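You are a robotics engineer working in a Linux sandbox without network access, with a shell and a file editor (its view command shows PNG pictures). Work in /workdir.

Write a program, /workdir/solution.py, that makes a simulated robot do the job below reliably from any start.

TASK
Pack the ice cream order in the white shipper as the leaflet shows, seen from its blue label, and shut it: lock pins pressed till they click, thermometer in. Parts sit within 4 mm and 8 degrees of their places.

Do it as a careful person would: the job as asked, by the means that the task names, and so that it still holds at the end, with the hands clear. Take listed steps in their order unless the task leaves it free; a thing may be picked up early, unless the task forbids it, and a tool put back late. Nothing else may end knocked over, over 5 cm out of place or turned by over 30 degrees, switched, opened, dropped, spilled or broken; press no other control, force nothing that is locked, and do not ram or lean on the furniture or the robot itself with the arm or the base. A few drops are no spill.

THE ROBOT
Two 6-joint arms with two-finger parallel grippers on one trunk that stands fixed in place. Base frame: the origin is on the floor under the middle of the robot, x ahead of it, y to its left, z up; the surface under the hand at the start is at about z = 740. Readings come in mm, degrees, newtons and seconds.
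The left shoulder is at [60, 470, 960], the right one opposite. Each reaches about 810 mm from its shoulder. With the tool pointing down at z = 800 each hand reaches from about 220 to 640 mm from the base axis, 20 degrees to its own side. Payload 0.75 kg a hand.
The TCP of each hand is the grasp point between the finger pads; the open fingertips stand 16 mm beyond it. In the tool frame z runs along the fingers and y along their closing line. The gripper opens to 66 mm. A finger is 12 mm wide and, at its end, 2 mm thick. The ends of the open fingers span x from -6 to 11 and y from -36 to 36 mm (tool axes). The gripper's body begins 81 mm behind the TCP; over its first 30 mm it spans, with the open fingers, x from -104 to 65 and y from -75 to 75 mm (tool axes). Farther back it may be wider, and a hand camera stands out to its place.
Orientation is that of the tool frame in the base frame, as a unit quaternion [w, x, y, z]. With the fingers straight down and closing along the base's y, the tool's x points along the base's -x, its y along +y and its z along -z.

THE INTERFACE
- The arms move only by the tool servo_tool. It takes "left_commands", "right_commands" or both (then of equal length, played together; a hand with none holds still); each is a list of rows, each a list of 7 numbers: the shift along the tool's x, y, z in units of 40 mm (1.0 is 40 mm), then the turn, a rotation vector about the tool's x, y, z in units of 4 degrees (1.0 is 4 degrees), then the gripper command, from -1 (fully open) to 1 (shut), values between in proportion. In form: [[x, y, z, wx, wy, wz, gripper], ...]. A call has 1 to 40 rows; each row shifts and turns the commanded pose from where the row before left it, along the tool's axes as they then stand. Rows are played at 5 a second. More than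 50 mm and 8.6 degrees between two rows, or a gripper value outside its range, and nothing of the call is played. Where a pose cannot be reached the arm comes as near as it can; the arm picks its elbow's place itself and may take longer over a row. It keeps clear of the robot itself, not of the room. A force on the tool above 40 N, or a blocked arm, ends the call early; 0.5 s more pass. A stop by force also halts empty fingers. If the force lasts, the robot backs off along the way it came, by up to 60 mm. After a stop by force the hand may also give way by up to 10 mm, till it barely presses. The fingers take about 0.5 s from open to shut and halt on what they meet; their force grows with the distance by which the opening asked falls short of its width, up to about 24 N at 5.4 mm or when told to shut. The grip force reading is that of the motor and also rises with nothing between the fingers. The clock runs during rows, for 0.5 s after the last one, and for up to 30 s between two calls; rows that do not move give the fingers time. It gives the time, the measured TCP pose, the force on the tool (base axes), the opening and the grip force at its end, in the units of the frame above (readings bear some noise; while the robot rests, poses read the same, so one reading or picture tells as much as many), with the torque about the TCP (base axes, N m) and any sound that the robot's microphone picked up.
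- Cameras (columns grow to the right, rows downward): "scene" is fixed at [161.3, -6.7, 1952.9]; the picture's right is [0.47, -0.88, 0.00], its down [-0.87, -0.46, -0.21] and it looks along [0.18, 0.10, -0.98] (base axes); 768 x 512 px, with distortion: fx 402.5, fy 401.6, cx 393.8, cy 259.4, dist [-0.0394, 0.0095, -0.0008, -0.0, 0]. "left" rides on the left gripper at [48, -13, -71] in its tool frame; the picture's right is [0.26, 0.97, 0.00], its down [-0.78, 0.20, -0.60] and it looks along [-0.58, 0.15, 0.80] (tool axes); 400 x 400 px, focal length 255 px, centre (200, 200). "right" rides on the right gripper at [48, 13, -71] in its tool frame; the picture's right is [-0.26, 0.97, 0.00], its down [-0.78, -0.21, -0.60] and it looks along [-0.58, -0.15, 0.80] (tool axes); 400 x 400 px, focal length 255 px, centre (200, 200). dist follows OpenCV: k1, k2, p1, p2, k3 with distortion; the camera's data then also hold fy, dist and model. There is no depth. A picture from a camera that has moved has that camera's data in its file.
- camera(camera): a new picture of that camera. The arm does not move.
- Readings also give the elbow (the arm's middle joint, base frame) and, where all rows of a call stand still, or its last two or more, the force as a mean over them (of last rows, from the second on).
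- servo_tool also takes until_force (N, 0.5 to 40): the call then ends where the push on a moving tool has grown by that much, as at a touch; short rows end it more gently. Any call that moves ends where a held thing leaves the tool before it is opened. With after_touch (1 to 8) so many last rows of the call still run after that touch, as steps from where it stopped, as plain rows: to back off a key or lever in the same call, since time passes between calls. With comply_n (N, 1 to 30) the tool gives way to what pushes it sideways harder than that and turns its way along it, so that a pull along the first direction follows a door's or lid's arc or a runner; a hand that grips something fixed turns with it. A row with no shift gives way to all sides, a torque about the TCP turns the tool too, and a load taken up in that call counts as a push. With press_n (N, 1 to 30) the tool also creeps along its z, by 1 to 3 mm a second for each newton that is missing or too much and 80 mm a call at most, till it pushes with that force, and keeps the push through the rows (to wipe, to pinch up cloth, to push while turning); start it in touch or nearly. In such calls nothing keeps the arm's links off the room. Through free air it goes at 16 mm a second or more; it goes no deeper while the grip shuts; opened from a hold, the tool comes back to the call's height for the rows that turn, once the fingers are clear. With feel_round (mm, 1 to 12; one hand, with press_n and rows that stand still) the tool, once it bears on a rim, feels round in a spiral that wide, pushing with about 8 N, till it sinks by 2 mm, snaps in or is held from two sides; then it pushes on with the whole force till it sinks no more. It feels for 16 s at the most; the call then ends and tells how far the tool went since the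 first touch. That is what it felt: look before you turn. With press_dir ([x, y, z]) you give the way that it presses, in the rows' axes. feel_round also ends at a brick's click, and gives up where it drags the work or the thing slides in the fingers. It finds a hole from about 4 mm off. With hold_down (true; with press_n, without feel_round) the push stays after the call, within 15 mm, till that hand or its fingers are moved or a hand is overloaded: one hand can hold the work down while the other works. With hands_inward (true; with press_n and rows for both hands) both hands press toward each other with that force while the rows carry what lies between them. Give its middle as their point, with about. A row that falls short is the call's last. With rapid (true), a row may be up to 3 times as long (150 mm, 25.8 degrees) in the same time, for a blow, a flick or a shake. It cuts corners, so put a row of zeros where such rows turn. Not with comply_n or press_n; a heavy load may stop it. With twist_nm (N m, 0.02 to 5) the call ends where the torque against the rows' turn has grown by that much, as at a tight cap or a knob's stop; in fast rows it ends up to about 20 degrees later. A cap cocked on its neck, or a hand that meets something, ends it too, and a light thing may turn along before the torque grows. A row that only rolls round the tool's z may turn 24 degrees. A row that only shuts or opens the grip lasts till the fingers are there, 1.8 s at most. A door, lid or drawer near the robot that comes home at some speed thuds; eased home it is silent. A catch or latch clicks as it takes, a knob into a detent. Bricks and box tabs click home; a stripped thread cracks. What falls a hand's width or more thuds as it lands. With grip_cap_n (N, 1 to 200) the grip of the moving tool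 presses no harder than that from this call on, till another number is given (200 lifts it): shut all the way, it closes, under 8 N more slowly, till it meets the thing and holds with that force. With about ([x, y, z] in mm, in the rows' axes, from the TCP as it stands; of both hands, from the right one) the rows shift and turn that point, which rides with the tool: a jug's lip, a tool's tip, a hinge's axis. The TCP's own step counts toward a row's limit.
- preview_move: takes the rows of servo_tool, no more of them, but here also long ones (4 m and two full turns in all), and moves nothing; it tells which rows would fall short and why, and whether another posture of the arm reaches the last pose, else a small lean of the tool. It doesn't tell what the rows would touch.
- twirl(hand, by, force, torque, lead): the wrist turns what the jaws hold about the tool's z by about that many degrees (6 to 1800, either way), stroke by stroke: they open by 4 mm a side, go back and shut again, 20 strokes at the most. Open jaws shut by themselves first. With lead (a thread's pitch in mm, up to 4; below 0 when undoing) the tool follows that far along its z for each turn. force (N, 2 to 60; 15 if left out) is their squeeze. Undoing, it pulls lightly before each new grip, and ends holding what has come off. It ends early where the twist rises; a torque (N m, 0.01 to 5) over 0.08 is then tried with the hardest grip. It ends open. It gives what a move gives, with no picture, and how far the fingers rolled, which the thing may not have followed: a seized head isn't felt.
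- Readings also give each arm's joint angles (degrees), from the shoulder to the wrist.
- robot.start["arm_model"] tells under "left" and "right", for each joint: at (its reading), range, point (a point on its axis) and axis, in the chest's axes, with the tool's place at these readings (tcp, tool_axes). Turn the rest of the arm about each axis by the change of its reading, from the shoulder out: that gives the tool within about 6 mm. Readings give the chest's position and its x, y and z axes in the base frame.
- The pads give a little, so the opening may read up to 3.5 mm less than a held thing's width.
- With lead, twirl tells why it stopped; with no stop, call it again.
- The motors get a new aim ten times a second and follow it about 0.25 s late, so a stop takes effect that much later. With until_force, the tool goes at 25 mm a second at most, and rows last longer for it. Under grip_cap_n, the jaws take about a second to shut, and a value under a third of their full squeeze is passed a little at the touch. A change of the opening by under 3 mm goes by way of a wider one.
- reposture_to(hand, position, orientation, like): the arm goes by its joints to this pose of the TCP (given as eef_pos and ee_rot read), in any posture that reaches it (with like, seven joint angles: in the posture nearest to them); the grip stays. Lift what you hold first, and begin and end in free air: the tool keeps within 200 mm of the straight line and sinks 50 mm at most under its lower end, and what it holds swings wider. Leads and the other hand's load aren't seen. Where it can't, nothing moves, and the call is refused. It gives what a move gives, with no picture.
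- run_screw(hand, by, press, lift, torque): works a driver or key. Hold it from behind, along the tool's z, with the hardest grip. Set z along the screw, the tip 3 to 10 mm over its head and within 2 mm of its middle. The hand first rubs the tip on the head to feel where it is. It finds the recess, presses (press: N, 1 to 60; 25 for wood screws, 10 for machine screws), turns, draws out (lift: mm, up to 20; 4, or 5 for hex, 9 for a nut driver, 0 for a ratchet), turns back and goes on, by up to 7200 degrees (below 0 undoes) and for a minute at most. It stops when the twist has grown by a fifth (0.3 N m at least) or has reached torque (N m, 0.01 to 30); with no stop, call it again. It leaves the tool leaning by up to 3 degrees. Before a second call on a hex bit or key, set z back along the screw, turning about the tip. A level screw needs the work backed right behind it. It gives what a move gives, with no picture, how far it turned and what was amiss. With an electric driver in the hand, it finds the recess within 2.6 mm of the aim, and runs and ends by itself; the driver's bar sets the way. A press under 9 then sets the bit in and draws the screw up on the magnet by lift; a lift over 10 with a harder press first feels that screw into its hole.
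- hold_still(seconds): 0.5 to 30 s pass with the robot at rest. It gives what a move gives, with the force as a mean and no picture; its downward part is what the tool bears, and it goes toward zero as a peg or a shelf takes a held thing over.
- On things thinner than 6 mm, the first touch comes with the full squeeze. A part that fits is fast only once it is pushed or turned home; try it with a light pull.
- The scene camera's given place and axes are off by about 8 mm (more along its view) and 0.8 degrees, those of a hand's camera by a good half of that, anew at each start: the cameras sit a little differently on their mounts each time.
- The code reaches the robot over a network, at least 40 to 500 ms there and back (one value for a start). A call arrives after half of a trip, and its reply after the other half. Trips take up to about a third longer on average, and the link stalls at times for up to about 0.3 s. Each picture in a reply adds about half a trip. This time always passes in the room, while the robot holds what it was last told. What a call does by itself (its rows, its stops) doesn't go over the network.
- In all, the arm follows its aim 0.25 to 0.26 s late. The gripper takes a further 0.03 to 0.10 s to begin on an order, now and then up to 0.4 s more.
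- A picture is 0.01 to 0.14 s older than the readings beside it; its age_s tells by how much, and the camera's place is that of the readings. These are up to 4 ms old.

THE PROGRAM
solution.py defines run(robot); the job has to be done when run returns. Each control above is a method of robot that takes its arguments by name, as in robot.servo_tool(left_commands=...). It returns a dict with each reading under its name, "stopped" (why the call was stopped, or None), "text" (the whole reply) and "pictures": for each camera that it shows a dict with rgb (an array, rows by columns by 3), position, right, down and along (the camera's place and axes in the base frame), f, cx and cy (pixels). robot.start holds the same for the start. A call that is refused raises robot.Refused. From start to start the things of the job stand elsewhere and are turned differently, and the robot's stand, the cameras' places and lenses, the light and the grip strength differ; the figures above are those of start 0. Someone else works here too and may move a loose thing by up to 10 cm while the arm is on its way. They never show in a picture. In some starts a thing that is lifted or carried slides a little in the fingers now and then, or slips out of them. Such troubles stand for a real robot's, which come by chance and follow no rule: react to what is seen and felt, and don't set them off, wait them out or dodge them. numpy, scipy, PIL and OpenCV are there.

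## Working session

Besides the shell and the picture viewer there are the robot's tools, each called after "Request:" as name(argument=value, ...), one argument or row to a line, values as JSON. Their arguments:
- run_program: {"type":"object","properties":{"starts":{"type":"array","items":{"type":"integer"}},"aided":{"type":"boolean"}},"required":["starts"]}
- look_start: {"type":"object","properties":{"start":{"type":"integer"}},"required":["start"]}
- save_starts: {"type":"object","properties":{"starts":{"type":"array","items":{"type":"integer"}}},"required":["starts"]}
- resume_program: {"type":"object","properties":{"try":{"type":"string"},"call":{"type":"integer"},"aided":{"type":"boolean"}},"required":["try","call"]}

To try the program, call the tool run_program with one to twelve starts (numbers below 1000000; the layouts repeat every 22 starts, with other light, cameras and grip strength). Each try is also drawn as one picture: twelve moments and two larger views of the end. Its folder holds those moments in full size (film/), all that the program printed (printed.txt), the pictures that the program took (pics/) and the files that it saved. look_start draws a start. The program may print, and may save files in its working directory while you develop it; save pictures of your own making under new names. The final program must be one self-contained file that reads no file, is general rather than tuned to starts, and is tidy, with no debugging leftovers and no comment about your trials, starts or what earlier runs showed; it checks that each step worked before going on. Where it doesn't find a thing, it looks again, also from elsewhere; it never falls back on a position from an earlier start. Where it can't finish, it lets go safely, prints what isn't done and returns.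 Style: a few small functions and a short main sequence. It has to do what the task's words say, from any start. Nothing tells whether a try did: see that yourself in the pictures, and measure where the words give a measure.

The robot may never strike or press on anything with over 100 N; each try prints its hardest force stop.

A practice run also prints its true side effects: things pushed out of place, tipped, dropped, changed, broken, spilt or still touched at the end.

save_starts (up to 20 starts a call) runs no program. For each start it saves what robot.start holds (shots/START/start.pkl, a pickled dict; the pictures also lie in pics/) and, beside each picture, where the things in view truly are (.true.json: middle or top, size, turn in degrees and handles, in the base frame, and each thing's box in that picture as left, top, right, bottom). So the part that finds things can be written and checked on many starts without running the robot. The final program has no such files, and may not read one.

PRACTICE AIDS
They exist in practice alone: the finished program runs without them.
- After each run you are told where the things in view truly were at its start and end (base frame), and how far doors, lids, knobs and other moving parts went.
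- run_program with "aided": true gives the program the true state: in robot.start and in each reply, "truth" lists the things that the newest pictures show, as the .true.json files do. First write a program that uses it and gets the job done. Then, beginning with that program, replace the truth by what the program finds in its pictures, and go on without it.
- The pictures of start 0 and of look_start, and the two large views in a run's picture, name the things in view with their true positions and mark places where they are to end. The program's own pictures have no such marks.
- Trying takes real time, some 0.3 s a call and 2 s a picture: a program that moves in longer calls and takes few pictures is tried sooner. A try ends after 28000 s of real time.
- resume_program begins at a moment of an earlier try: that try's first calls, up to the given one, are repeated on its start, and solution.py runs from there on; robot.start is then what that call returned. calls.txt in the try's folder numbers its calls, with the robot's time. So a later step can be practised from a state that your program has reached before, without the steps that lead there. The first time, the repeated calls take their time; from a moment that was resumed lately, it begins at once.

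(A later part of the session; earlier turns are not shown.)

```bash
cd /workdir; cat src/a_geometry.py src/b_shapes.py src/c_kinds.py
```

```text
"""Packs the ice cream order into the shipper and shuts it.

One Kalman filter holds the errors of both arms and all cameras and the pose of every thing.
It is fed by fitting the things' known edges to the pictures. Each part is fetched, measured
in the hand, set into its seat and checked there. Lengths are in mm and angles in degrees.
"""
import collections
import contextlib
import functools
import itertools
from dataclasses import dataclass, field

import cv2
import numpy as np
from numpy.linalg import inv, norm
from scipy.spatial import cKDTree
from scipy.spatial.transform import Rotation

# ---------------------------------------------------------------- geometry

X, Y, Z = range(3)
BOTH = (1, -1)
TABLE = 740.0
BACK = 740.0  # the table beyond this x is left to the leaflet
RANDOM = np.random.default_rng(0)


class Trouble(Exception):
    """A step did not work out."""


class Unreachable(Trouble):
    """No arm can move a thing as things stand."""


def at(x=0.0, y=0.0, z=0.0):
    """The pose, or poses, of a shift."""
    shift = np.stack(np.broadcast_arrays(x, y, z), -1)
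    pose = np.zeros(shift.shape[:-1] + (4, 4)) + np.eye(4)
    pose[..., :3, 3] = shift
    return pose


def about(axis, angle):
    """The pose, or poses, of a turn about a coordinate axis."""
    angle, i, j = np.radians(angle), (axis + 1) % 3, (axis + 2) % 3
    pose = np.zeros(np.shape(angle) + (4, 4)) + np.eye(4)
    pose[..., i, i] = pose[..., j, j] = np.cos(angle)
    pose[..., j, i], pose[..., i, j] = np.sin(angle), -np.sin(angle)
    return pose


def to_pose(step):
    """The pose of a shift and a rotation vector."""
    pose = at(*step[:3])
    pose[:3, :3] = cv2.Rodrigues(np.radians(step[3:]))[0]
    return pose


def to_step(pose):
    turn = Rotation.from_matrix(pose[..., :3, :3]).as_rotvec(degrees=True)
    return np.concatenate([pose[..., :3, 3], turn], -1)


def carry(pose, points):
    """Points given in a frame, or in each of many frames, as seen from outside it."""
    moved = np.asarray(points, float) @ np.swapaxes(pose[..., :3, :3], -1, -2)
    return moved + (pose[..., None, :3, 3] if np.ndim(points) > 1 else pose[..., :3, 3])


def unit(vectors):
    return vectors / np.maximum(norm(vectors, axis=-1, keepdims=True), 1e-9)


def between(start, end, stride, swing=4.0):
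    """Poses along the straight way after start, up to and with end."""
    step = to_step(inv(start) @ end)
    count = int(max(norm(step[:3]) / stride, norm(step[3:]) / swing)) + 1
    return np.array([start @ to_pose(step * (k + 1) / count) for k in range(count)])


def grid(*axes):
    """All combinations of the values, one in each row."""
    return np.stack(np.meshgrid(*axes, indexing="ij"), -1).reshape(-1, len(axes)).astype(float)


# ---------------------------------------------------------------- the arms' kinematics

SHOULDER = np.array([60.0, 470.0, 960.0])
ELBOW, FOREARM, HAND = np.array([59.55, 0.0, 300.0]), 300.0, 199.7
JOINT_AXES = (Z, Y, Y, Z, Y, Z)
JOINT_LOW = np.array([-170, -90, 25, -150, 10, -172])
JOINT_HIGH = np.array([170, 68, 148, 150, 123, 172])


def link_frames(side, joints):
    """The frame after each joint; the last is the tool's. side is 1 on the left, else -1."""
    q = np.moveaxis(np.asarray(joints, float), -1, 0)
    steps = (at(*SHOULDER * [1, side, 1]) @ about(Z, -side * q[0]), about(Y, q[1]),
             at(*ELBOW) @ about(Y, q[2]), about(Z, -side * q[3]),
             at(z=FOREARM) @ about(Y, q[4]), about(Z, -side * q[5]) @ at(z=HAND))
    return list(itertools.accumulate(steps, np.matmul))


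def tool_pose(side, joints):
    return link_frames(side, joints)[-1]


def solve_joints(side, poses):
    """Joint angles for tool poses, elbow up; NaN where a pose is too far."""
    wrist = carry(poses, [0, 0, -HAND]) - SHOULDER * [1, side, 1]
    x, y, z = np.moveaxis(wrist, -1, 0)
    span, upper = norm(wrist, axis=-1), norm(ELBOW)
    with np.errstate(invalid="ignore"):
        rise = np.arccos((upper ** 2 + span ** 2 - FOREARM ** 2) / (2 * upper * span))
        bend = np.arccos((span ** 2 - upper ** 2 - FOREARM ** 2) / (2 * upper * FOREARM))
    crank = np.arctan2(ELBOW[X], ELBOW[Z])
    waist, shoulder, elbow = np.degrees(
        [np.arctan2(y, x), np.arctan2(np.hypot(x, y), z) - rise - crank, bend + crank])
    rest = about(Y, -shoulder - elbow) @ about(Z, -waist) @ poses
    roll, pitch, spin = np.degrees([np.arctan2(rest[..., Y, Z], rest[..., X, Z]),
                                    np.arccos(np.clip(rest[..., Z, Z], -1, 1)),
                                    np.arctan2(rest[..., Z, Y], -rest[..., Z, X])])
    return np.stack([-side * waist, shoulder, elbow, -side * roll, pitch, -side * spin], -1)


# ---------------------------------------------------------------- shapes

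class Solid:
    """A convex body between two rings of corners, the lower one first."""

    def __init__(self, low, high, colour=None):
        low, high = np.array(low, float), np.array(high, float)
        self.corners, self.colour = np.vstack([low, high]), colour
        ring = range(len(low))
        self.faces = [np.array([low[i - 1], low[i], high[i], high[i - 1]]) for i in ring]
        self.faces += [low, high]
        anchors = np.array([face[0] for face in self.faces])
        normals = unit(np.array([np.cross(f[1] - f[0], f[2] - f[1]) for f in self.faces]))
        normals *= np.sign(((anchors - self.corners.mean(0)) * normals).sum(1))[:, None]
        self.planes = np.c_[normals, -(normals * anchors).sum(1)]
        self.edges = [(low[i - 1], low[i], normals[i], normals[-2]) for i in ring]
        self.edges += [(high[i - 1], high[i], normals[i], normals[-1]) for i in ring]
        self.edges += [(low[i], high[i], normals[i], normals[(i + 1) % len(low)]) for i in ring]

    def skin(self, count):
        """Random points of the surface with their normals, and the area each stands for."""
        parts = np.array([(face[0], a - face[0], b - face[0], plane[:3])
                          for face, plane in zip(self.faces, self.planes)
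                          for a, b in zip(face[1:], face[2:])])
        areas = norm(np.cross(parts[:, 1], parts[:, 2]), axis=1) / 2
        parts = parts[RANDOM.choice(len(parts), count, p=areas / areas.sum())]
        a, b = np.sort(RANDOM.random((2, count, 1)), 0)
        return parts[:, 0] + a * parts[:, 1] + (b - a) * parts[:, 2], parts[:, 3], areas.sum() / count


def block(x0, x1, y0, y1, z0, z1, colour=None, bevel=0.0):
    (x0, x1), (y0, y1) = sorted((x0, x1)), sorted((y0, y1))
    return Solid(*([(x0 + b, y0 + b, z), (x1 - b, y0 + b, z), (x1 - b, y1 - b, z), (x0 + b, y1 - b, z)]
                   for z, b in ((z0, 0), (z1, bevel))), colour)


def circle(x, y, z, radius, count=24):
    return carry(at(x, y, z) @ about(Z, np.arange(count) * 360 / count), [radius * 1.005, 0, 0])


def drum(z0, z1, r0, r1, colour=None, x=0, y=0):
    return Solid(circle(x, y, z0, r0), circle(x, y, z1, r1), colour)


def lines(*points, facing=(0, 0, 1)):
    """Edges drawn on a surface."""
    return [(a, b, facing, facing) for a, b in zip(points, points[1:])]


def hole(x, y, z, radius):
    ring = circle(x, y, z, radius)
    return lines(*ring, ring[0])


class Shape:
    """Convex solids and drawn edges, with points spread along the edges and over the skin."""

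    def __init__(self, solids, marks=(), outlined=True, rounding=0.0):
        self.solids, self.rounding = solids, rounding
        self.planes = np.vstack([solid.planes for solid in solids]).astype(np.float32)
        self.firsts = np.cumsum([0] + [len(solid.planes) for solid in solids[:-1]])
        self.corners = np.vstack([solid.corners for solid in solids])
        self.low, self.high = self.corners.min(0), self.corners.max(0)
        self.middle = (self.low + self.high) / 2
        self.bulk = max((solid.corners for solid in solids), key=lambda corners: np.ptp(corners, 0).prod()).mean(0)
        self.radius = norm(self.corners - self.middle, axis=1).max()
        self._spread_edges([edge for solid in solids for edge in solid.edges if outlined], list(marks))
        self.points -= rounding * self.sharp[:, None] * self.sides.sum(1) * (1 - self.sides.prod(1).sum(1))[:, None]
        self._spread_skin()

    def _spread_edges(self, edges, marks):
        drawn = np.arange(len(edges) + len(marks)) >= len(edges)
        edges = np.array(edges + marks, float)
        lengths = norm(edges[:, 1] - edges[:, 0], axis=1)
        counts = np.ceil(lengths / np.clip(self.radius / 40, 1.5, 3)).astype(int)
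        along = np.concatenate([(np.arange(n) + 0.5) / n for n in counts])[:, None]
        start, end, one, other = np.moveaxis(np.repeat(edges, counts, 0), 1, 0)
        points, drawn = start + (end - start) * along, np.repeat(drawn, counts)
        left, right, ahead = (self.distance(points + 0.05 * way) < 0
                              for way in (one - other, other - one, one + other))
        sharp = drawn | ((one * other).sum(1) < 0.8)
        real = drawn | ~ahead & ((left == right) | ~sharp)
        self.points, self.tangents = points[real], unit(end - start)[real]
        self.sides, self.sharp = np.stack([one, other], 1)[real], sharp[real]
        self.lengths = np.repeat(lengths / counts, counts)[real]
        self.ranks = np.arange(real.sum()) * 0.618034 % 1

    def _spread_skin(self):
        parts = [(point, normal, solid.colour or "", area) for solid in self.solids
                 for points, normals, area in [solid.skin(400)]
                 for point, normal, free in zip(points, normals, self.distance(points + normals / 10))
                 if free > 0]
        points, normals, colours, areas = map(np.array, zip(*parts))
        order = np.argsort(RANDOM.exponential(size=len(areas)) / areas)
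        chosen = np.concatenate([order[colours[order] == colour][:160] for colour in np.unique(colours)])
        self.skin, self.skin_normals, self.skin_colours = points[chosen], normals[chosen], colours[chosen]

    def distance(self, points):
        """How far points lie outside, at the least; below zero inside."""
        beyond = points @ self.planes[:, :3].T + self.planes[:, 3]
        return np.maximum.reduceat(beyond, self.firsts, -1).min(-1)

    def hides(self, eye, points, margin):
        """Which points the shape, grown by the margin, hides from the eye."""
        hidden = np.zeros(len(points), bool)
        rays, centre = points - eye, self.middle - eye
        near = centre @ centre - (unit(rays) @ centre) ** 2 < (self.radius + 3) ** 2
        if near.any():
            slope = rays[near].astype(np.float32) @ self.planes[:, :3].T + np.float32(1e-6)
            cut = (margin - self.planes @ np.r_[eye, 1]).astype(np.float32) / slope
            enter = np.maximum.reduceat(np.where(slope < 0, cut, 0), self.firsts, 1)
            leave = np.minimum.reduceat(np.where(slope > 0, cut, 1), self.firsts, 1)
            hidden[near] = (enter < leave).any(1)
        return hidden


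def shipper_shape():
    solids = [block(-150, 150, -117, 117, 0, 18, "white"), block(-80, 80, -117.1, -117, 28, 68)]
    marks = []
    for s in BOTH:
        solids += [block(132 * s, 150 * s, -117, 117, 18, 85, "white"),
                   block(-132, 132, 99 * s, 117 * s, 18, 85, "white"),
                   block(99 * s, 111 * s, -78, 78, 18, 46, "white"),
                   block(-99, 99, 66 * s, 78 * s, 18, 46, "white"),
                   block(150 * s, 188 * s, -20, 20, 68, 85, "blue")]
        marks += hole(169 * s, 0, 85, 4.25)
        for t in BOTH:
            solids += [block(77 * s, 132 * s, 78 * t, 99 * t, 18, 92, "white"),
                       block(77 * s, 132 * s, 78 * t, 99 * t, 92, 97, "white", bevel=3.3)]
            marks += lines((99 * s, 2.6 * t, 20), (99 * s, 2.6 * t, 43), facing=(-s, 0, 0))
            for x in (30.4 * t, 35.6 * t):
                marks += lines((x, 66 * s, 20), (x, 66 * s, 43), facing=(0, -s, 0))
    return Shape(solids, marks)


LABEL = Shape([block(-80, 80, -118.5, -118, 28, 68, "blue")])


def lid_shape():
    solids = [block(-150, 150, -117, 117, 0, 36, "white"), block(-45, 45, -22, 22, 36, 56, "blue")]
    solids += [block(150 * s, 188 * s, -20, 20, 0, 12, "blue") for s in BOTH]
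    return Shape(solids, hole(0, 0, 56, 3.5) + hole(169, 0, 12, 5.6) + hole(-169, 0, 12, 5.6))


def tray_solids(x0, x1, y0, y1, wall=3.5):
    return [block(x0, x1, y0, y1, 0, 8, "dark"),
            block(x0, x0 + wall, y0, y1, 8, 16), block(x1 - wall, x1, y0, y1, 8, 16),
            block(x0 + wall, x1 - wall, y0, y0 + wall, 8, 16),
            block(x0 + wall, x1 - wall, y1 - wall, y1, 8, 16)]


RACK_SLOTS = [at(-20, 22, 8), at(-98, -20, 8), at(58, -20, 8)]
PIN_SOCKETS = [(105.2, 20.1, 36), (152.3, -21.9, 36)]
DIAL_SOCKET = (-151.8, 25.2, 54)
TRAY_SLOTS = [at(85, y, 8) for y in (75, 25, -25, -75)]


def rack_shape():
    solids, marks = tray_solids(-180, 180, -47.5, 47.5), []
    for slot, half in zip(RACK_SLOTS, (60, 50, 50)):
        x, y = slot[:2, 3]
        solids += [block(x - half, x + half, y + 2.8 * s, y + 6.5 * s, 8, 17.4) for s in BOTH]
    for (x, y, top), radius, bore in zip(PIN_SOCKETS + [DIAL_SOCKET], (9, 9, 8.1), (4.25, 4.25, 3.3)):
        solids.append(drum(8, top, radius, radius, x=x, y=y))
        marks += hole(x, y, top, bore)
    return Shape(solids, marks)


def tray_shape():
    return Shape(tray_solids(-170, 170, -115, 115) + [
        block(37, 134, slot[Y, 3] + 9.6 * s, slot[Y, 3] + 13.5 * s, 8, 21) for slot in TRAY_SLOTS for s in BOTH])


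def divider_shape(half, slots, slotted):
    """A card with slots that run through the given range of heights."""
    cuts = [-half] + [x + 2.6 * s for x in slots for s in (-1, 1)] + [half]
    whole = (20, 40) if slotted[0] == 0 else (0, 20)
    return Shape([block(-half, half, -2, 2, *whole, "card")]
                 + [block(a, b, -2, 2, *slotted, "card") for a, b in zip(cuts[::2], cuts[1::2])])


FINGERTIP = np.array([3.65, 0.0, 15.9])
PADS = at(*FINGERTIP) @ at(z=-4)


def finger_ring(s, back, width):
    """A finger's cross-section, so far back from its tip, in the tool's frame."""
    far, near = -1.31 - 0.359 * back, 8.62 + 0.204 * back
    inner, outer = s * (width / 2 - 0.05 + 0.1 * back), s * (width / 2 + 1.53 + 0.435 * back)
    return [(x, y, FINGERTIP[Z] - back) for x, y in ((far, inner), (near, inner), (near, outer), (far, outer))]


def fingers_shape(width):
    """Both fingers with the edges that their own camera sees."""
    solids, marks = [], []
    for s in BOTH:
        tip = finger_ring(s, 0, width)
        solids.append(Solid(finger_ring(s, 55, width), tip, "dark"))
        marks += lines(finger_ring(s, 55, width)[0], tip[0], tip[1], facing=(1, 0, 0))
        marks += lines(tip[2], finger_ring(s, 40, width)[2], facing=(1, 0, 0))
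    return Shape(solids, marks, outlined=False)


@functools.cache
def finger_points(width, stroke=0.0):
    """Points on the fingers, and on the way of their tips as they shut by a stroke."""
    rings = np.array([finger_ring(s, back, width) for s in BOTH for back in (0, 3, 7, 12, 18, 26, 36, 48, 64, 85)]
                     + [finger_ring(s, 0, width - stroke / part) for s in BOTH for part in (1, 2)])
    return np.vstack([*rings, rings[:, :2].mean(1), rings[:, 2:].mean(1)])


FINGERS = {s: Shape([Solid(finger_ring(s, 80, 0), finger_ring(s, 0, 0))]) for s in BOTH}
PALM = Shape([block(-104, 65, -75, 75, -135, -81)])
PALM_POINTS = np.vstack([grid(np.linspace(-104, 65, 8), np.linspace(-75, 75, 7), [-81]), grid([52], [-15, 15], [-69]),
                         grid([-104, 65], np.linspace(-75, 75, 7), [-112]), grid([-45, 45], [-45, 0, 45], [-150, -190])])
LINKS = {1: Shape([block(-35, 85, -50, 50, 0, 335)]), 2: Shape([block(-35, 35, -45, 45, -30, 330)]),
         4: Shape([block(-35, 35, -40, 40, -30, 70)])}


# ---------------------------------------------------------------- kinds of things

@dataclass
class Grasp:
    """The tool's pose in a thing's frame, the width held, and a cost."""
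    pose: np.ndarray
    width: float
    cost: float = 0.0


def grasps(spot, beyond, width, leans, yaws=(0,), cost=lambda lean: 0.0):
    """Grasps from above whose fingertips reach a little beyond a spot, at several leans."""
    return [Grasp(at(*spot) @ about(Z, yaw) @ about(Y, 180 - lean) @ at(*[0, 0, beyond] - FINGERTIP), width, cost(lean))
            for lean in leans for yaw in yaws]


@dataclass(eq=False)
class Kind:
    """A kind of thing.

    spins are the turns that leave it the same, stances the ways it may be found on a surface, rests the ways
    it may be left there, and sockets its places in the rack. trust tells how exact its edges are, and tips
    by how much it may stand askew.
    """
    shape: Shape
    spins: tuple = (0,)
    grasps: list = field(default_factory=list)
    stances: tuple = (np.eye(4),)
    rests: tuple = (np.eye(4),)
    sockets: tuple = ()
    weight: float = 0.0
    trust: float = 0.7
    tips: float = 3.0


OPEN = 66.0
SLACK = 15.0  # how much wider than a thing the fingers are as they near it
ROUND = tuple(range(0, 360, 15))
LEANS = (-50, -40, -30, -20, -10, 0, 10, 20, 30, 40, 45, 50)


def cup_kind(colour):
    return Kind(Shape([drum(0, 42, 22.1, 26.1, colour), drum(42, 52.1, 27.1, 27.1, colour)], rounding=0.15), ROUND,
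                grasps((0, 0, 46), 7, 54, LEANS), (np.eye(4), at(-26, 0, 22) @ about(Y, 83.3)), weight=0.7)


def divider_kind(shape, hold, sockets):
    return Kind(shape, (0, 180), grasps((hold, 0, 30), 8, 4, LEANS[3:10]),
                (np.eye(4), at(0, 20, 2) @ about(X, 90)), (), sockets)


def peg_kind(solids, sockets, standing):
    """A stem under a head. It is best held so aslant that the hand's camera sees the stem."""
    (radius, _, neck), top = solids[-1].corners[0], solids[-1].corners[-1, Z]
    rests = at(-(neck + top) / 2, 0, radius) @ about(Y, 90), at(z=top) @ about(Y, 180)
    leans = [-45, *LEANS, 180] + [lean * s for lean in (70, 90, 110, 130, 135, 140) for s in BOTH]
    choices = grasps((0, 0, (neck + top) / 2), 5, 2 * radius, leans,
                     cost=lambda lean: np.clip((radius + 8 - lean) / 10, 0, 3) * (lean > -60))
    choices += grasps((0, 0, 12), 6, np.ptp(solids[0].corners[:, X]), (-160, 160, 180), cost=lambda _: 3)
    return Kind(Shape(solids, rounding=0.18), ROUND, choices, (np.eye(4),) * standing + rests, rests,
                tuple(at(*socket) @ at(z=-neck) for socket in sockets))


SHIPPER = Kind(shipper_shape(), tips=0, grasps=[
    grasp for s in BOTH for grasp in grasps((0, 108 * s, 72), 10, 18, LEANS[4:9], yaws=(0, 180))
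    + grasps((141 * s, 48, 72), 10, 18, LEANS[4:9], yaws=(90, 270))
    + grasps((141 * s, -48, 72), 10, 18, LEANS[4:9], yaws=(90, 270))])
LID = Kind(lid_shape(), (0, 180), grasps((0, 0, 47), 6, 44, LEANS[3:9]), weight=1.2)
RACK = Kind(rack_shape(), trust=0.25, tips=0)
TRAY = Kind(tray_shape(), trust=0.12, tips=0)
LONG = divider_kind(divider_shape(104, (-33, 33), (20, 40)), 0, RACK_SLOTS[:1])
SHORT = divider_kind(divider_shape(71, (0,), (0, 20)), -26, RACK_SLOTS[1:])
CUPS = {"strawberry": cup_kind("pink"), "chocolate": cup_kind("brown"), "pistachio": cup_kind("green")}
BRICK = Kind(Shape([block(-74.6, 74.6, -8.6, 8.6, 0.4, 81.6, "ice")]), (0, 180),
             [grasp for x in (0, -15, -30, -45) for grasp in grasps((x, 0, 74), 6, 18, LEANS[3:], cost=lambda _: x * x / 250)],
             (np.eye(4), at(0, 41, 9) @ about(X, 90)), weight=2.1)
PIN = peg_kind([drum(0, 4, 2.2, 3.67), drum(4, 27, 3.67, 3.67, "red"), drum(27, 47, 9.88, 9.88, "red")], PIN_SOCKETS, True)
THERMOMETER = peg_kind([drum(0, 44.5, 2.5, 2.5), drum(44.5, 58.3, 18.92, 18.92)], [DIAL_SOCKET], False)
PRESSES = grasps((4, 0, 48.5), 0, 0, (10, 20, 30))
```

```bash
cd /workdir; cat src/d_belief.py src/e_vision.py
```

```text
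# ---------------------------------------------------------------- what is believed

class Belief:
    """The mean and covariance of everything uncertain."""

    def __init__(self):
        self.mean, self.cov, self.sigmas = np.zeros(0), np.zeros((0, 0)), []

    def add(self, sigmas):
        slot = slice(len(self.mean), len(self.mean) + len(sigmas))
        self.mean, self.cov = np.pad(self.mean, (0, len(sigmas))), np.pad(self.cov, (0, len(sigmas)))
        self.sigmas.append((slot, sigmas))
        self.reset(slot, sigmas)
        return slot

    def forget(self):
        for slot, sigmas in self.sigmas:
            self.reset(slot, sigmas)

    def reset(self, slot, sigmas):
        self.mean[slot] = self.cov[slot] = self.cov[:, slot] = 0
        self.widen(slot, sigmas)

    def widen(self, slot, sigmas, axes=np.eye(6)):
        self.cov[slot, slot] += axes @ np.diag(np.square(sigmas) + 1e-6) @ axes.T

    def root(self, used):
        """A matrix that turns unit noise into likely changes, as far as they touch the used entries."""
        return np.linalg.solve(np.linalg.cholesky(self.cov[np.ix_(used, used)]), self.cov[used]).T


def turning(pose, axis):
    """The twist, about the base's origin, of a degree's turn about an axis of the pose."""
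    (x, y, z), (a, b, c) = pose[:3, 3], np.radians(pose[:3, axis])
    return np.array([y * c - z * b, z * a - x * c, x * b - y * a, a, b, c])


class Body:
    """A frame with an uncertain pose that rides on its parent, if it has one."""

    def __init__(self, belief, parent=None, local=np.eye(4), sigmas=(0,) * 6):
        self.belief, self.parent, self.base = belief, parent, local
        self.slot = belief.add(sigmas)

    @property
    def local(self):
        return self.base @ to_pose(self.belief.mean[self.slot])

    @property
    def pose(self):
        return self.parent.pose @ self.local if self.parent else self.local

    def twists(self):
        """How each entry of the belief moves this body."""
        twists = self.parent.twists() if self.parent else np.zeros((6, len(self.belief.mean)))
        pose, own = self.pose, twists[:, self.slot]
        own[:3, :3], own[:, 3:] = pose[:3, :3], np.transpose([turning(pose, axis) for axis in (X, Y, Z)])
        return twists

    def put(self, pose, parent=None):
        """Forgets what was known and believes this pose in the base frame."""
        self.parent, self.base = parent, inv(parent.pose) @ pose if parent else pose
        self.belief.reset(self.slot, np.zeros(6))

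    def doubt(self, sigmas, frame):
        """Grows less sure of the pose, along and about the axes of the frame."""
        frame, axes = inv(self.pose) @ frame, np.zeros((6, 6))
        axes[:3, :3] = axes[3:, 3:] = frame[:3, :3]
        axes[:3, 3:] = np.transpose([turning(frame, axis)[:3] for axis in (X, Y, Z)])
        self.belief.widen(self.slot, sigmas, axes)


class Thing(Body):
    """A body that can be seen."""

    def __init__(self, belief, name, kind):
        super().__init__(belief)
        self.name, self.kind, self.shape = name, kind, kind.shape
        self.found, self.misses, self.clicked, self.home = False, 0, False, None

    @property
    def middle(self):
        return carry(self.pose, self.shape.middle)

    def loosen(self, shift, turn, tip=0.0):
        """Allows that the thing has slid and turned on its support, and has tipped."""
        self.doubt([shift, shift, tip / 2, tip, tip, turn], at(*self.middle))


# ---------------------------------------------------------------- seeing

COLOURS = {  # hue, leeway of hue, least and most saturation, least and most brightness
    "white": (0, 999, -1, 0.28, 0.42, 2), "dark": (0, 999, -1, 0.3, -1, 0.55),
    "blue": (218, 14, 0.35, 2, 0.1, 2), "ice": (200, 12, 0.3, 2, 0.2, 2),
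    "card": (30, 9, 0.45, 2, 0.1, 2), "pink": (340, 17, 0.18, 0.68, 0.25, 2),
    "brown": (16, 9, 0.35, 2, 0.08, 0.75), "green": (100, 30, 0.25, 2, 0.1, 2),
    "red": (0, 9, 0.55, 2, 0.2, 2)}
WAYS = 8  # directions of edges that are told apart
MATCH = 0.55  # the share of its edges that shows a thing to be there
MISS = 0.35  # a share below this shows it to be gone
FEW = 8  # fewer points than this tell nothing


def within(values, low, high, soft):
    return np.clip(np.minimum(values - low, high - values) / soft + 0.5, 0, 1)


class View:
    """A picture freed of distortion, with maps of its edges and colours and of what the arms cover."""

    def __init__(self, picture, camera, screens):
        f = picture["f"]
        self.lens = np.array([[f, 0, picture["cx"] - 0.5], [0, picture.get("fy", f), picture["cy"] - 0.5], [0, 0, 1]])
        rgb = np.ascontiguousarray(picture["rgb"], np.float32)
        if "dist" in picture:
            rgb = cv2.undistort(rgb, self.lens, np.array(picture["dist"], float))
        self.image, self.size = cv2.GaussianBlur(rgb, (0, 0), 0.6), np.array(rgb.shape[1::-1])
        self.camera, self.pose, self.shares, self._cues = camera, camera.pose, {}, {}
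        covered = np.pad(np.zeros(self.size[::-1] - 2, np.uint8), 1, constant_values=1)
        for shape, pose in screens:
            self.paint(covered, shape, pose)
        self.clear = cv2.dilate(covered, np.ones((7, 7), np.uint8)) == 0

    def shows(self, thing, least=MATCH):
        """Whether the thing was found where it was believed to be, or None if it is not in view."""
        share = self.shares.get(thing)
        return None if share is None else bool(share >= least)

    def project(self, points):
        seen = carry(inv(self.pose), points) @ self.lens.T
        return seen[..., :2] / np.maximum(seen[..., 2:], 1e-3)

    def paint(self, canvas, shape, pose):
        """Fills the shape's silhouette."""
        for solid in shape.solids:
            corners = carry(inv(self.pose) @ pose, solid.corners)
            front, back = corners[corners[:, Z] >= 3], corners[corners[:, Z] < 3]
            cuts = [a + (b - a) * (a[Z] - 3) / (a[Z] - b[Z]) for a in front for b in back]
            if len(front):
                spots = self.project(carry(self.pose, np.vstack([front, *cuts])))
                cv2.fillConvexPoly(canvas, cv2.convexHull(spots.round().astype(np.int32)), 1)

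    def pixels(self, spots):
        u, v = np.moveaxis(np.clip(spots + 0.5, 0, self.size - 1).astype(np.int32), -1, 0)
        return v, u

    def cues(self, reach):
        """Maps that tell, in per cent, whether an edge of each direction, or each colour, is within reach."""
        if reach not in self._cues:
            if reach < 0:
                cues = np.array([(100 * layer).astype(np.uint8) for layer in (*self._edge_maps(), *self._colour_maps())])
            else:
                disc = cv2.getStructuringElement(cv2.MORPH_ELLIPSE, (2 * reach + 1,) * 2)
                cues = np.array([cv2.GaussianBlur(cv2.dilate(layer, disc), (0, 0), reach / 2 + 0.6)
                                 for layer in self.cues(-1)], np.int8)
                cues[:WAYS] -= (cues[:WAYS].mean(0) * 0.4 + 0.5).astype(np.int8)
            self._cues[reach] = cues * self.clear
        return self._cues[reach]

    def discount(self, parts):
        """Takes out of the cues what the known shapes explain."""
        self._cues = {}
        cues, explained = self.cues(-1), np.zeros((WAYS, *self.clear.shape), np.uint8)
        for shape, pose in parts:
            marks, inside = Marks(self, shape, pose, [], 3000), np.zeros_like(explained[0])
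            spots = self.pixels(self.project(carry(pose, marks.points[:marks.count])))
            for turn in (-1, 0, 1):
                explained[((marks.layers[:marks.count] + turn) % WAYS, *spots)] = 1
            self.paint(inside, shape, pose)
            inside = self.clear & (inside > 0)
            if inside.any():
                tints = cues[WAYS:, inside]
                cues[WAYS:, inside] = tints * (1 - np.median(tints, 1, keepdims=True) / 100)
        for layer, edges in zip(cues, explained):
            layer[cv2.dilate(edges, np.ones((5, 5), np.uint8)) > 0] //= 3

    def _edge_maps(self):
        gx, gy = (cv2.Sobel(self.image, -1, *way) / 8 for way in ((1, 0), (0, 1)))
        xx, xy, yy = (np.einsum("ijk,ijk->ij", a, b) for a, b in ((gx, gx), (gx, gy), (gy, gy)))
        for angle in np.arange(WAYS) * np.pi / WAYS:
            c, s = float(np.cos(angle)), float(np.sin(angle))
            share = (c * c * xx + 2 * c * s * xy + s * s * yy) / (xx + yy + 12)
            yield share * share * share

    def _colour_maps(self):
        hue, saturation, value = cv2.split(cv2.cvtColor(self.image / 255, cv2.COLOR_RGB2HSV))
        for middle, leeway, s0, s1, v0, v1 in COLOURS.values():
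            off = abs(hue - middle)
            yield (within(np.minimum(off, 360 - off), -99, leeway, 5)
                   * within(saturation, s0, s1, 0.1) * within(value, v0, v1, 0.1))

    def rate(self, spots, marks, reach):
        """How well the marks would suit the picture at these spots, or at each set of spots."""
        return self.cues(reach)[(marks.layers, *self.pixels(spots))] @ marks.weights / 100

    def nearest_edges(self, spots, normals, reach):
        """The way along each normal to the likeliest edge, and how distinct that is."""
        steps = np.arange(-reach - 1.5, reach + 1.6, 0.5)
        probes = spots[:, None] + normals[:, None] * steps[:, None]
        aside = normals[:, None, ::-1] * [1.5, -1.5]
        profile = sum(cv2.remap(self.image, (probes + k * aside).astype(np.float32), None, cv2.INTER_LINEAR,
                                borderMode=cv2.BORDER_REPLICATE) for k in (-1, 0, 1)) / 3
        rise = norm(profile[:, 2:] - profile[:, :-2], axis=2)
        before, here, after, steps = rise[:, :-2], rise[:, 1:-1], rise[:, 2:], steps[2:-2]
        merit = ((here > before) & (here >= after) & (here > 3.5)) * np.sqrt(np.minimum(here, 40))
        best = np.arange(len(spots)), (merit * np.exp(-np.square(steps / reach))).argmax(1)
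        before, here, after = before[best], here[best], after[best]
        fine = np.clip(0.25 * (before - after) / np.minimum(before - 2 * here + after, -1e-6), -0.5, 0.5)
        return steps[best[1]] + fine, (merit[best] > 0) * np.minimum(here / 20, 1)


class Marks:
    """Points of a shape that a view should show: first points on edges, then coloured ones."""

    def __init__(self, view, shape, pose, screens=None, most=400):
        eye = carry(inv(pose), view.pose[:3, 3])
        facing = ((eye - shape.points)[:, None] * shape.sides).sum(2) > 0
        edge = np.flatnonzero(np.where(shape.sharp, facing.any(1), facing[:, 0] != facing[:, 1]))
        points = carry(pose, shape.points[edge])
        along = view.project(points + shape.tangents[edge] @ pose[:3, :3].T) - view.project(points)
        need = shape.ranks[edge] / np.minimum(norm(along, axis=1) * shape.lengths[edge] / 3 + 1e-9, 1)
        keep = np.argsort(need)[:(need < 1).sum()]
        keep = keep[self._shown(view, shape, pose, shape.points[edge[keep]], screens)]
        spots, normals, keep = view.project(points[keep]), unit(along[keep])[:, ::-1] * [1, -1], keep[:most]
        self.count, self.normals = len(keep), normals[:most]
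        one, other = cKDTree(spots).query_pairs(4.5, output_type="ndarray").T
        rivals = ((abs((normals[one] * normals[other]).sum(1)) > 0.9)
                  & (abs((normals[one] * (spots[one] - spots[other])).sum(1)) > 1))
        self.crowded = np.isin(np.arange(self.count), np.r_[one[rivals], other[rivals]])
        skin = np.flatnonzero(((unit(eye - shape.skin) * shape.skin_normals).sum(1) > 0.3) & (shape.skin_colours != ""))
        skin = skin[self._shown(view, shape, pose, shape.skin[skin], screens)]
        patches = [skin[shape.skin_colours[skin] == colour][:20] for colour in COLOURS]
        sizes = np.array([len(patch) for patch in patches])
        ways = np.round(np.arctan2(*self.normals.T[::-1]) / np.pi * WAYS).astype(int) % WAYS
        self.points = np.vstack([shape.points[edge[keep]], shape.skin[np.concatenate(patches)]])
        self.layers = np.r_[ways, np.repeat(WAYS + np.arange(len(COLOURS)), sizes)]
        rarity = np.bincount(ways, minlength=WAYS)[ways] ** -0.5
        self.weights = np.r_[rarity / rarity.sum(), 1 / (np.repeat(sizes, sizes) * (sizes > 0).sum())]

    def tint(self, view, pose, undecided):
        """The share of the coloured points that show their colour, unless they are few; white and dark always pass."""
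        layers, points = self.layers[self.count:], carry(pose, self.points[self.count:])
        shares = np.where(layers < WAYS + 2, 1, view.cues(-1)[(layers, *view.pixels(view.project(points)))] / 100)
        return shares.mean() if len(shares) >= FEW else undecided

    @staticmethod
    def _shown(view, shape, pose, points, screens):
        shown = np.ones(len(points), bool)
        if screens is not None:
            shown = view.clear[view.pixels(view.project(carry(pose, points)))]
        for screen, place, margin in [(shape, pose, -0.15 - shape.rounding)] + [(*other, 0.4) for other in screens or ()]:
            if shown.any():
                back = inv(place)
                shown[shown] = ~screen.hides(carry(back, view.pose[:3, 3]), carry(back @ pose, points[shown]), margin)
        return shown


def pixel_slopes(view, points):
    """How the points' pixels move with each entry of a twist."""
    seen = carry(inv(view.pose), points)
    slopes = (np.eye(2, 3) - (seen[:, :2] / seen[:, 2:])[..., None] * [0, 0, 1]) @ view.pose[:3, :3].T
    slopes *= view.lens[0, 0] / seen[:, Z, None, None]
    return np.concatenate([slopes, np.cross(points[:, None], slopes)], 2)


def likeliest_change(view, marks, spots, slopes):
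    """Searches, from coarse to fine, the change (in sigmas) that lays the marks on the picture."""
    _, sizes, ways = np.linalg.svd(slopes.reshape(2 * len(spots), -1), full_matrices=False)
    sizes /= np.sqrt(len(spots))
    if sizes[0] < 0.6:
        return np.zeros(slopes.shape[-1])
    ways, sizes = ways[sizes > 0.2], sizes[sizes > 0.2]
    moves = (slopes @ ways.T).reshape(-1, len(sizes)).T
    reaches = [reach for reach in (5, 2) if sizes[0] > reach] + [0, 0]
    count = int(np.clip(4 * np.prod(np.maximum(1, 5 * sizes / (reaches[0] + 2))), 300, 20000))
    tries = RANDOM.normal(0, 1.3, (count, len(sizes)))
    for reach in reaches:
        scores = view.rate(spots + (tries @ moves).reshape(len(tries), -1, 2), marks, reach)
        best = tries[np.argsort(0.004 * np.square(tries).sum(1) - scores)[:30]]
        jitter = RANDOM.normal(0, np.minimum(0.7, (reach + 1) / 2 / sizes), (20 + 10 * reach, *best.shape))
        tries = np.vstack([best, *(best + jitter)])
    return best[0] @ ways


def fit(view, thing, screens, least):
    """Lays the thing's edges on the picture and, if they and its colour match well enough, learns from that.

    Gives the share of the edges that match, or None if too little of the thing is in view to tell.
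    """
    belief, prior = thing.belief, thing.belief.mean

    def assume(mean):
        belief.mean = mean
        view.pose = view.camera.pose
        return thing.pose

    marks = Marks(view, thing.shape, assume(prior), screens, 120)
    if marks.count < FEW:
        return None
    twists = thing.twists() - view.camera.twists()
    root = belief.root(np.flatnonzero(abs(twists).sum(0) > 1e-6))
    twists = twists @ root
    points = carry(thing.pose, marks.points)
    change = likeliest_change(view, marks, view.project(points), pixel_slopes(view, points) @ twists)
    marks = Marks(view, thing.shape, assume(prior + root @ change), screens)
    share = 0.0
    for reach in (3, 2, 1.5, 1.5) * (marks.count >= FEW):
        points = carry(assume(prior + root @ change), marks.points[:marks.count])
        leeway = 0.7 + 0.3 * view.lens[0, 0] / np.median(norm(points - view.pose[:3, 3], axis=1))
        offsets, distinct = view.nearest_edges(view.project(points), marks.normals, reach * leeway)
        slopes = np.einsum("ij,ijk->ik", marks.normals, pixel_slopes(view, points)) @ twists
        wanted, trust = offsets + slopes @ change, thing.kind.trust * np.where(marks.crowded, 0.15, 1) / leeway ** 2
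        for _ in range(4):
            weights = trust * distinct / (1 + np.square((wanted - slopes @ change) * 3 / reach / leeway))
            sureness = np.eye(len(change)) + slopes.T * weights @ slopes
            change = np.linalg.solve(sureness, slopes.T @ (weights * wanted))
        share = np.mean((abs(wanted - slopes @ change) < leeway) & (distinct > 0)) / (1 - 0.35 * np.mean(distinct == 0))
    share *= min(marks.tint(view, thing.pose, 1) / 0.25, 1)
    if share >= least:
        belief.cov += root @ (inv(sureness) - np.eye(len(change))) @ root.T
        prior = prior + root @ change
    assume(prior)
    return share if share >= least or marks.count >= 2 * FEW else None


def rate_poses(views, shape, poses, reach):
    """How well a shape suits the pictures at each of many similar poses."""
    total, seen = np.zeros(len(poses)), np.zeros(len(poses))
    typical = poses[len(poses) // 2]
    for view in views:
        if view.clear[view.pixels(view.project(carry(poses, shape.middle)))].any():
            marks = Marks(view, shape, typical, most=50 if reach else 120)
            spots = view.project(carry(poses, marks.points))
            total += view.rate(spots, marks, reach) / marks.weights.sum()
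            seen += view.clear[view.pixels(spots[:, ::4])].mean(1)
    return total / (seen + 0.5)


def hunt(views, shape, groups, freedom=(1, 1, 0, 0, 0, 1)):
    """The best few poses, best first, as (rating, pose), refined from groups of similar poses."""
    def best_of(poses, reach):
        ratings = rate_poses(views, shape, poses, reach)
        return ratings.max(), poses[ratings.argmax()]

    def nearby(pose, stride):
        shift, turn = np.split((RANDOM.normal(0, stride, (300, 6)) * freedom).T, 2)
        (roll, pitch, yaw), middle = turn * 50 / shape.radius, at(*carry(pose, shape.middle))
        return at(*shift) @ middle @ about(X, roll) @ about(Y, pitch) @ about(Z, yaw) @ inv(middle) @ pose

    finds = [best_of(poses, 5) for poses in groups if len(poses)]
    for reach, stride, count in ((2, 3 + shape.radius / 25, 40), (0, 3, 12), (0, 1, 6)):
        finds.sort(key=lambda find: -find[0])
        finds = [best_of(nearby(pose, stride), reach) for _, pose in finds[:count]]
    return sorted(finds, key=lambda find: -find[0])
```

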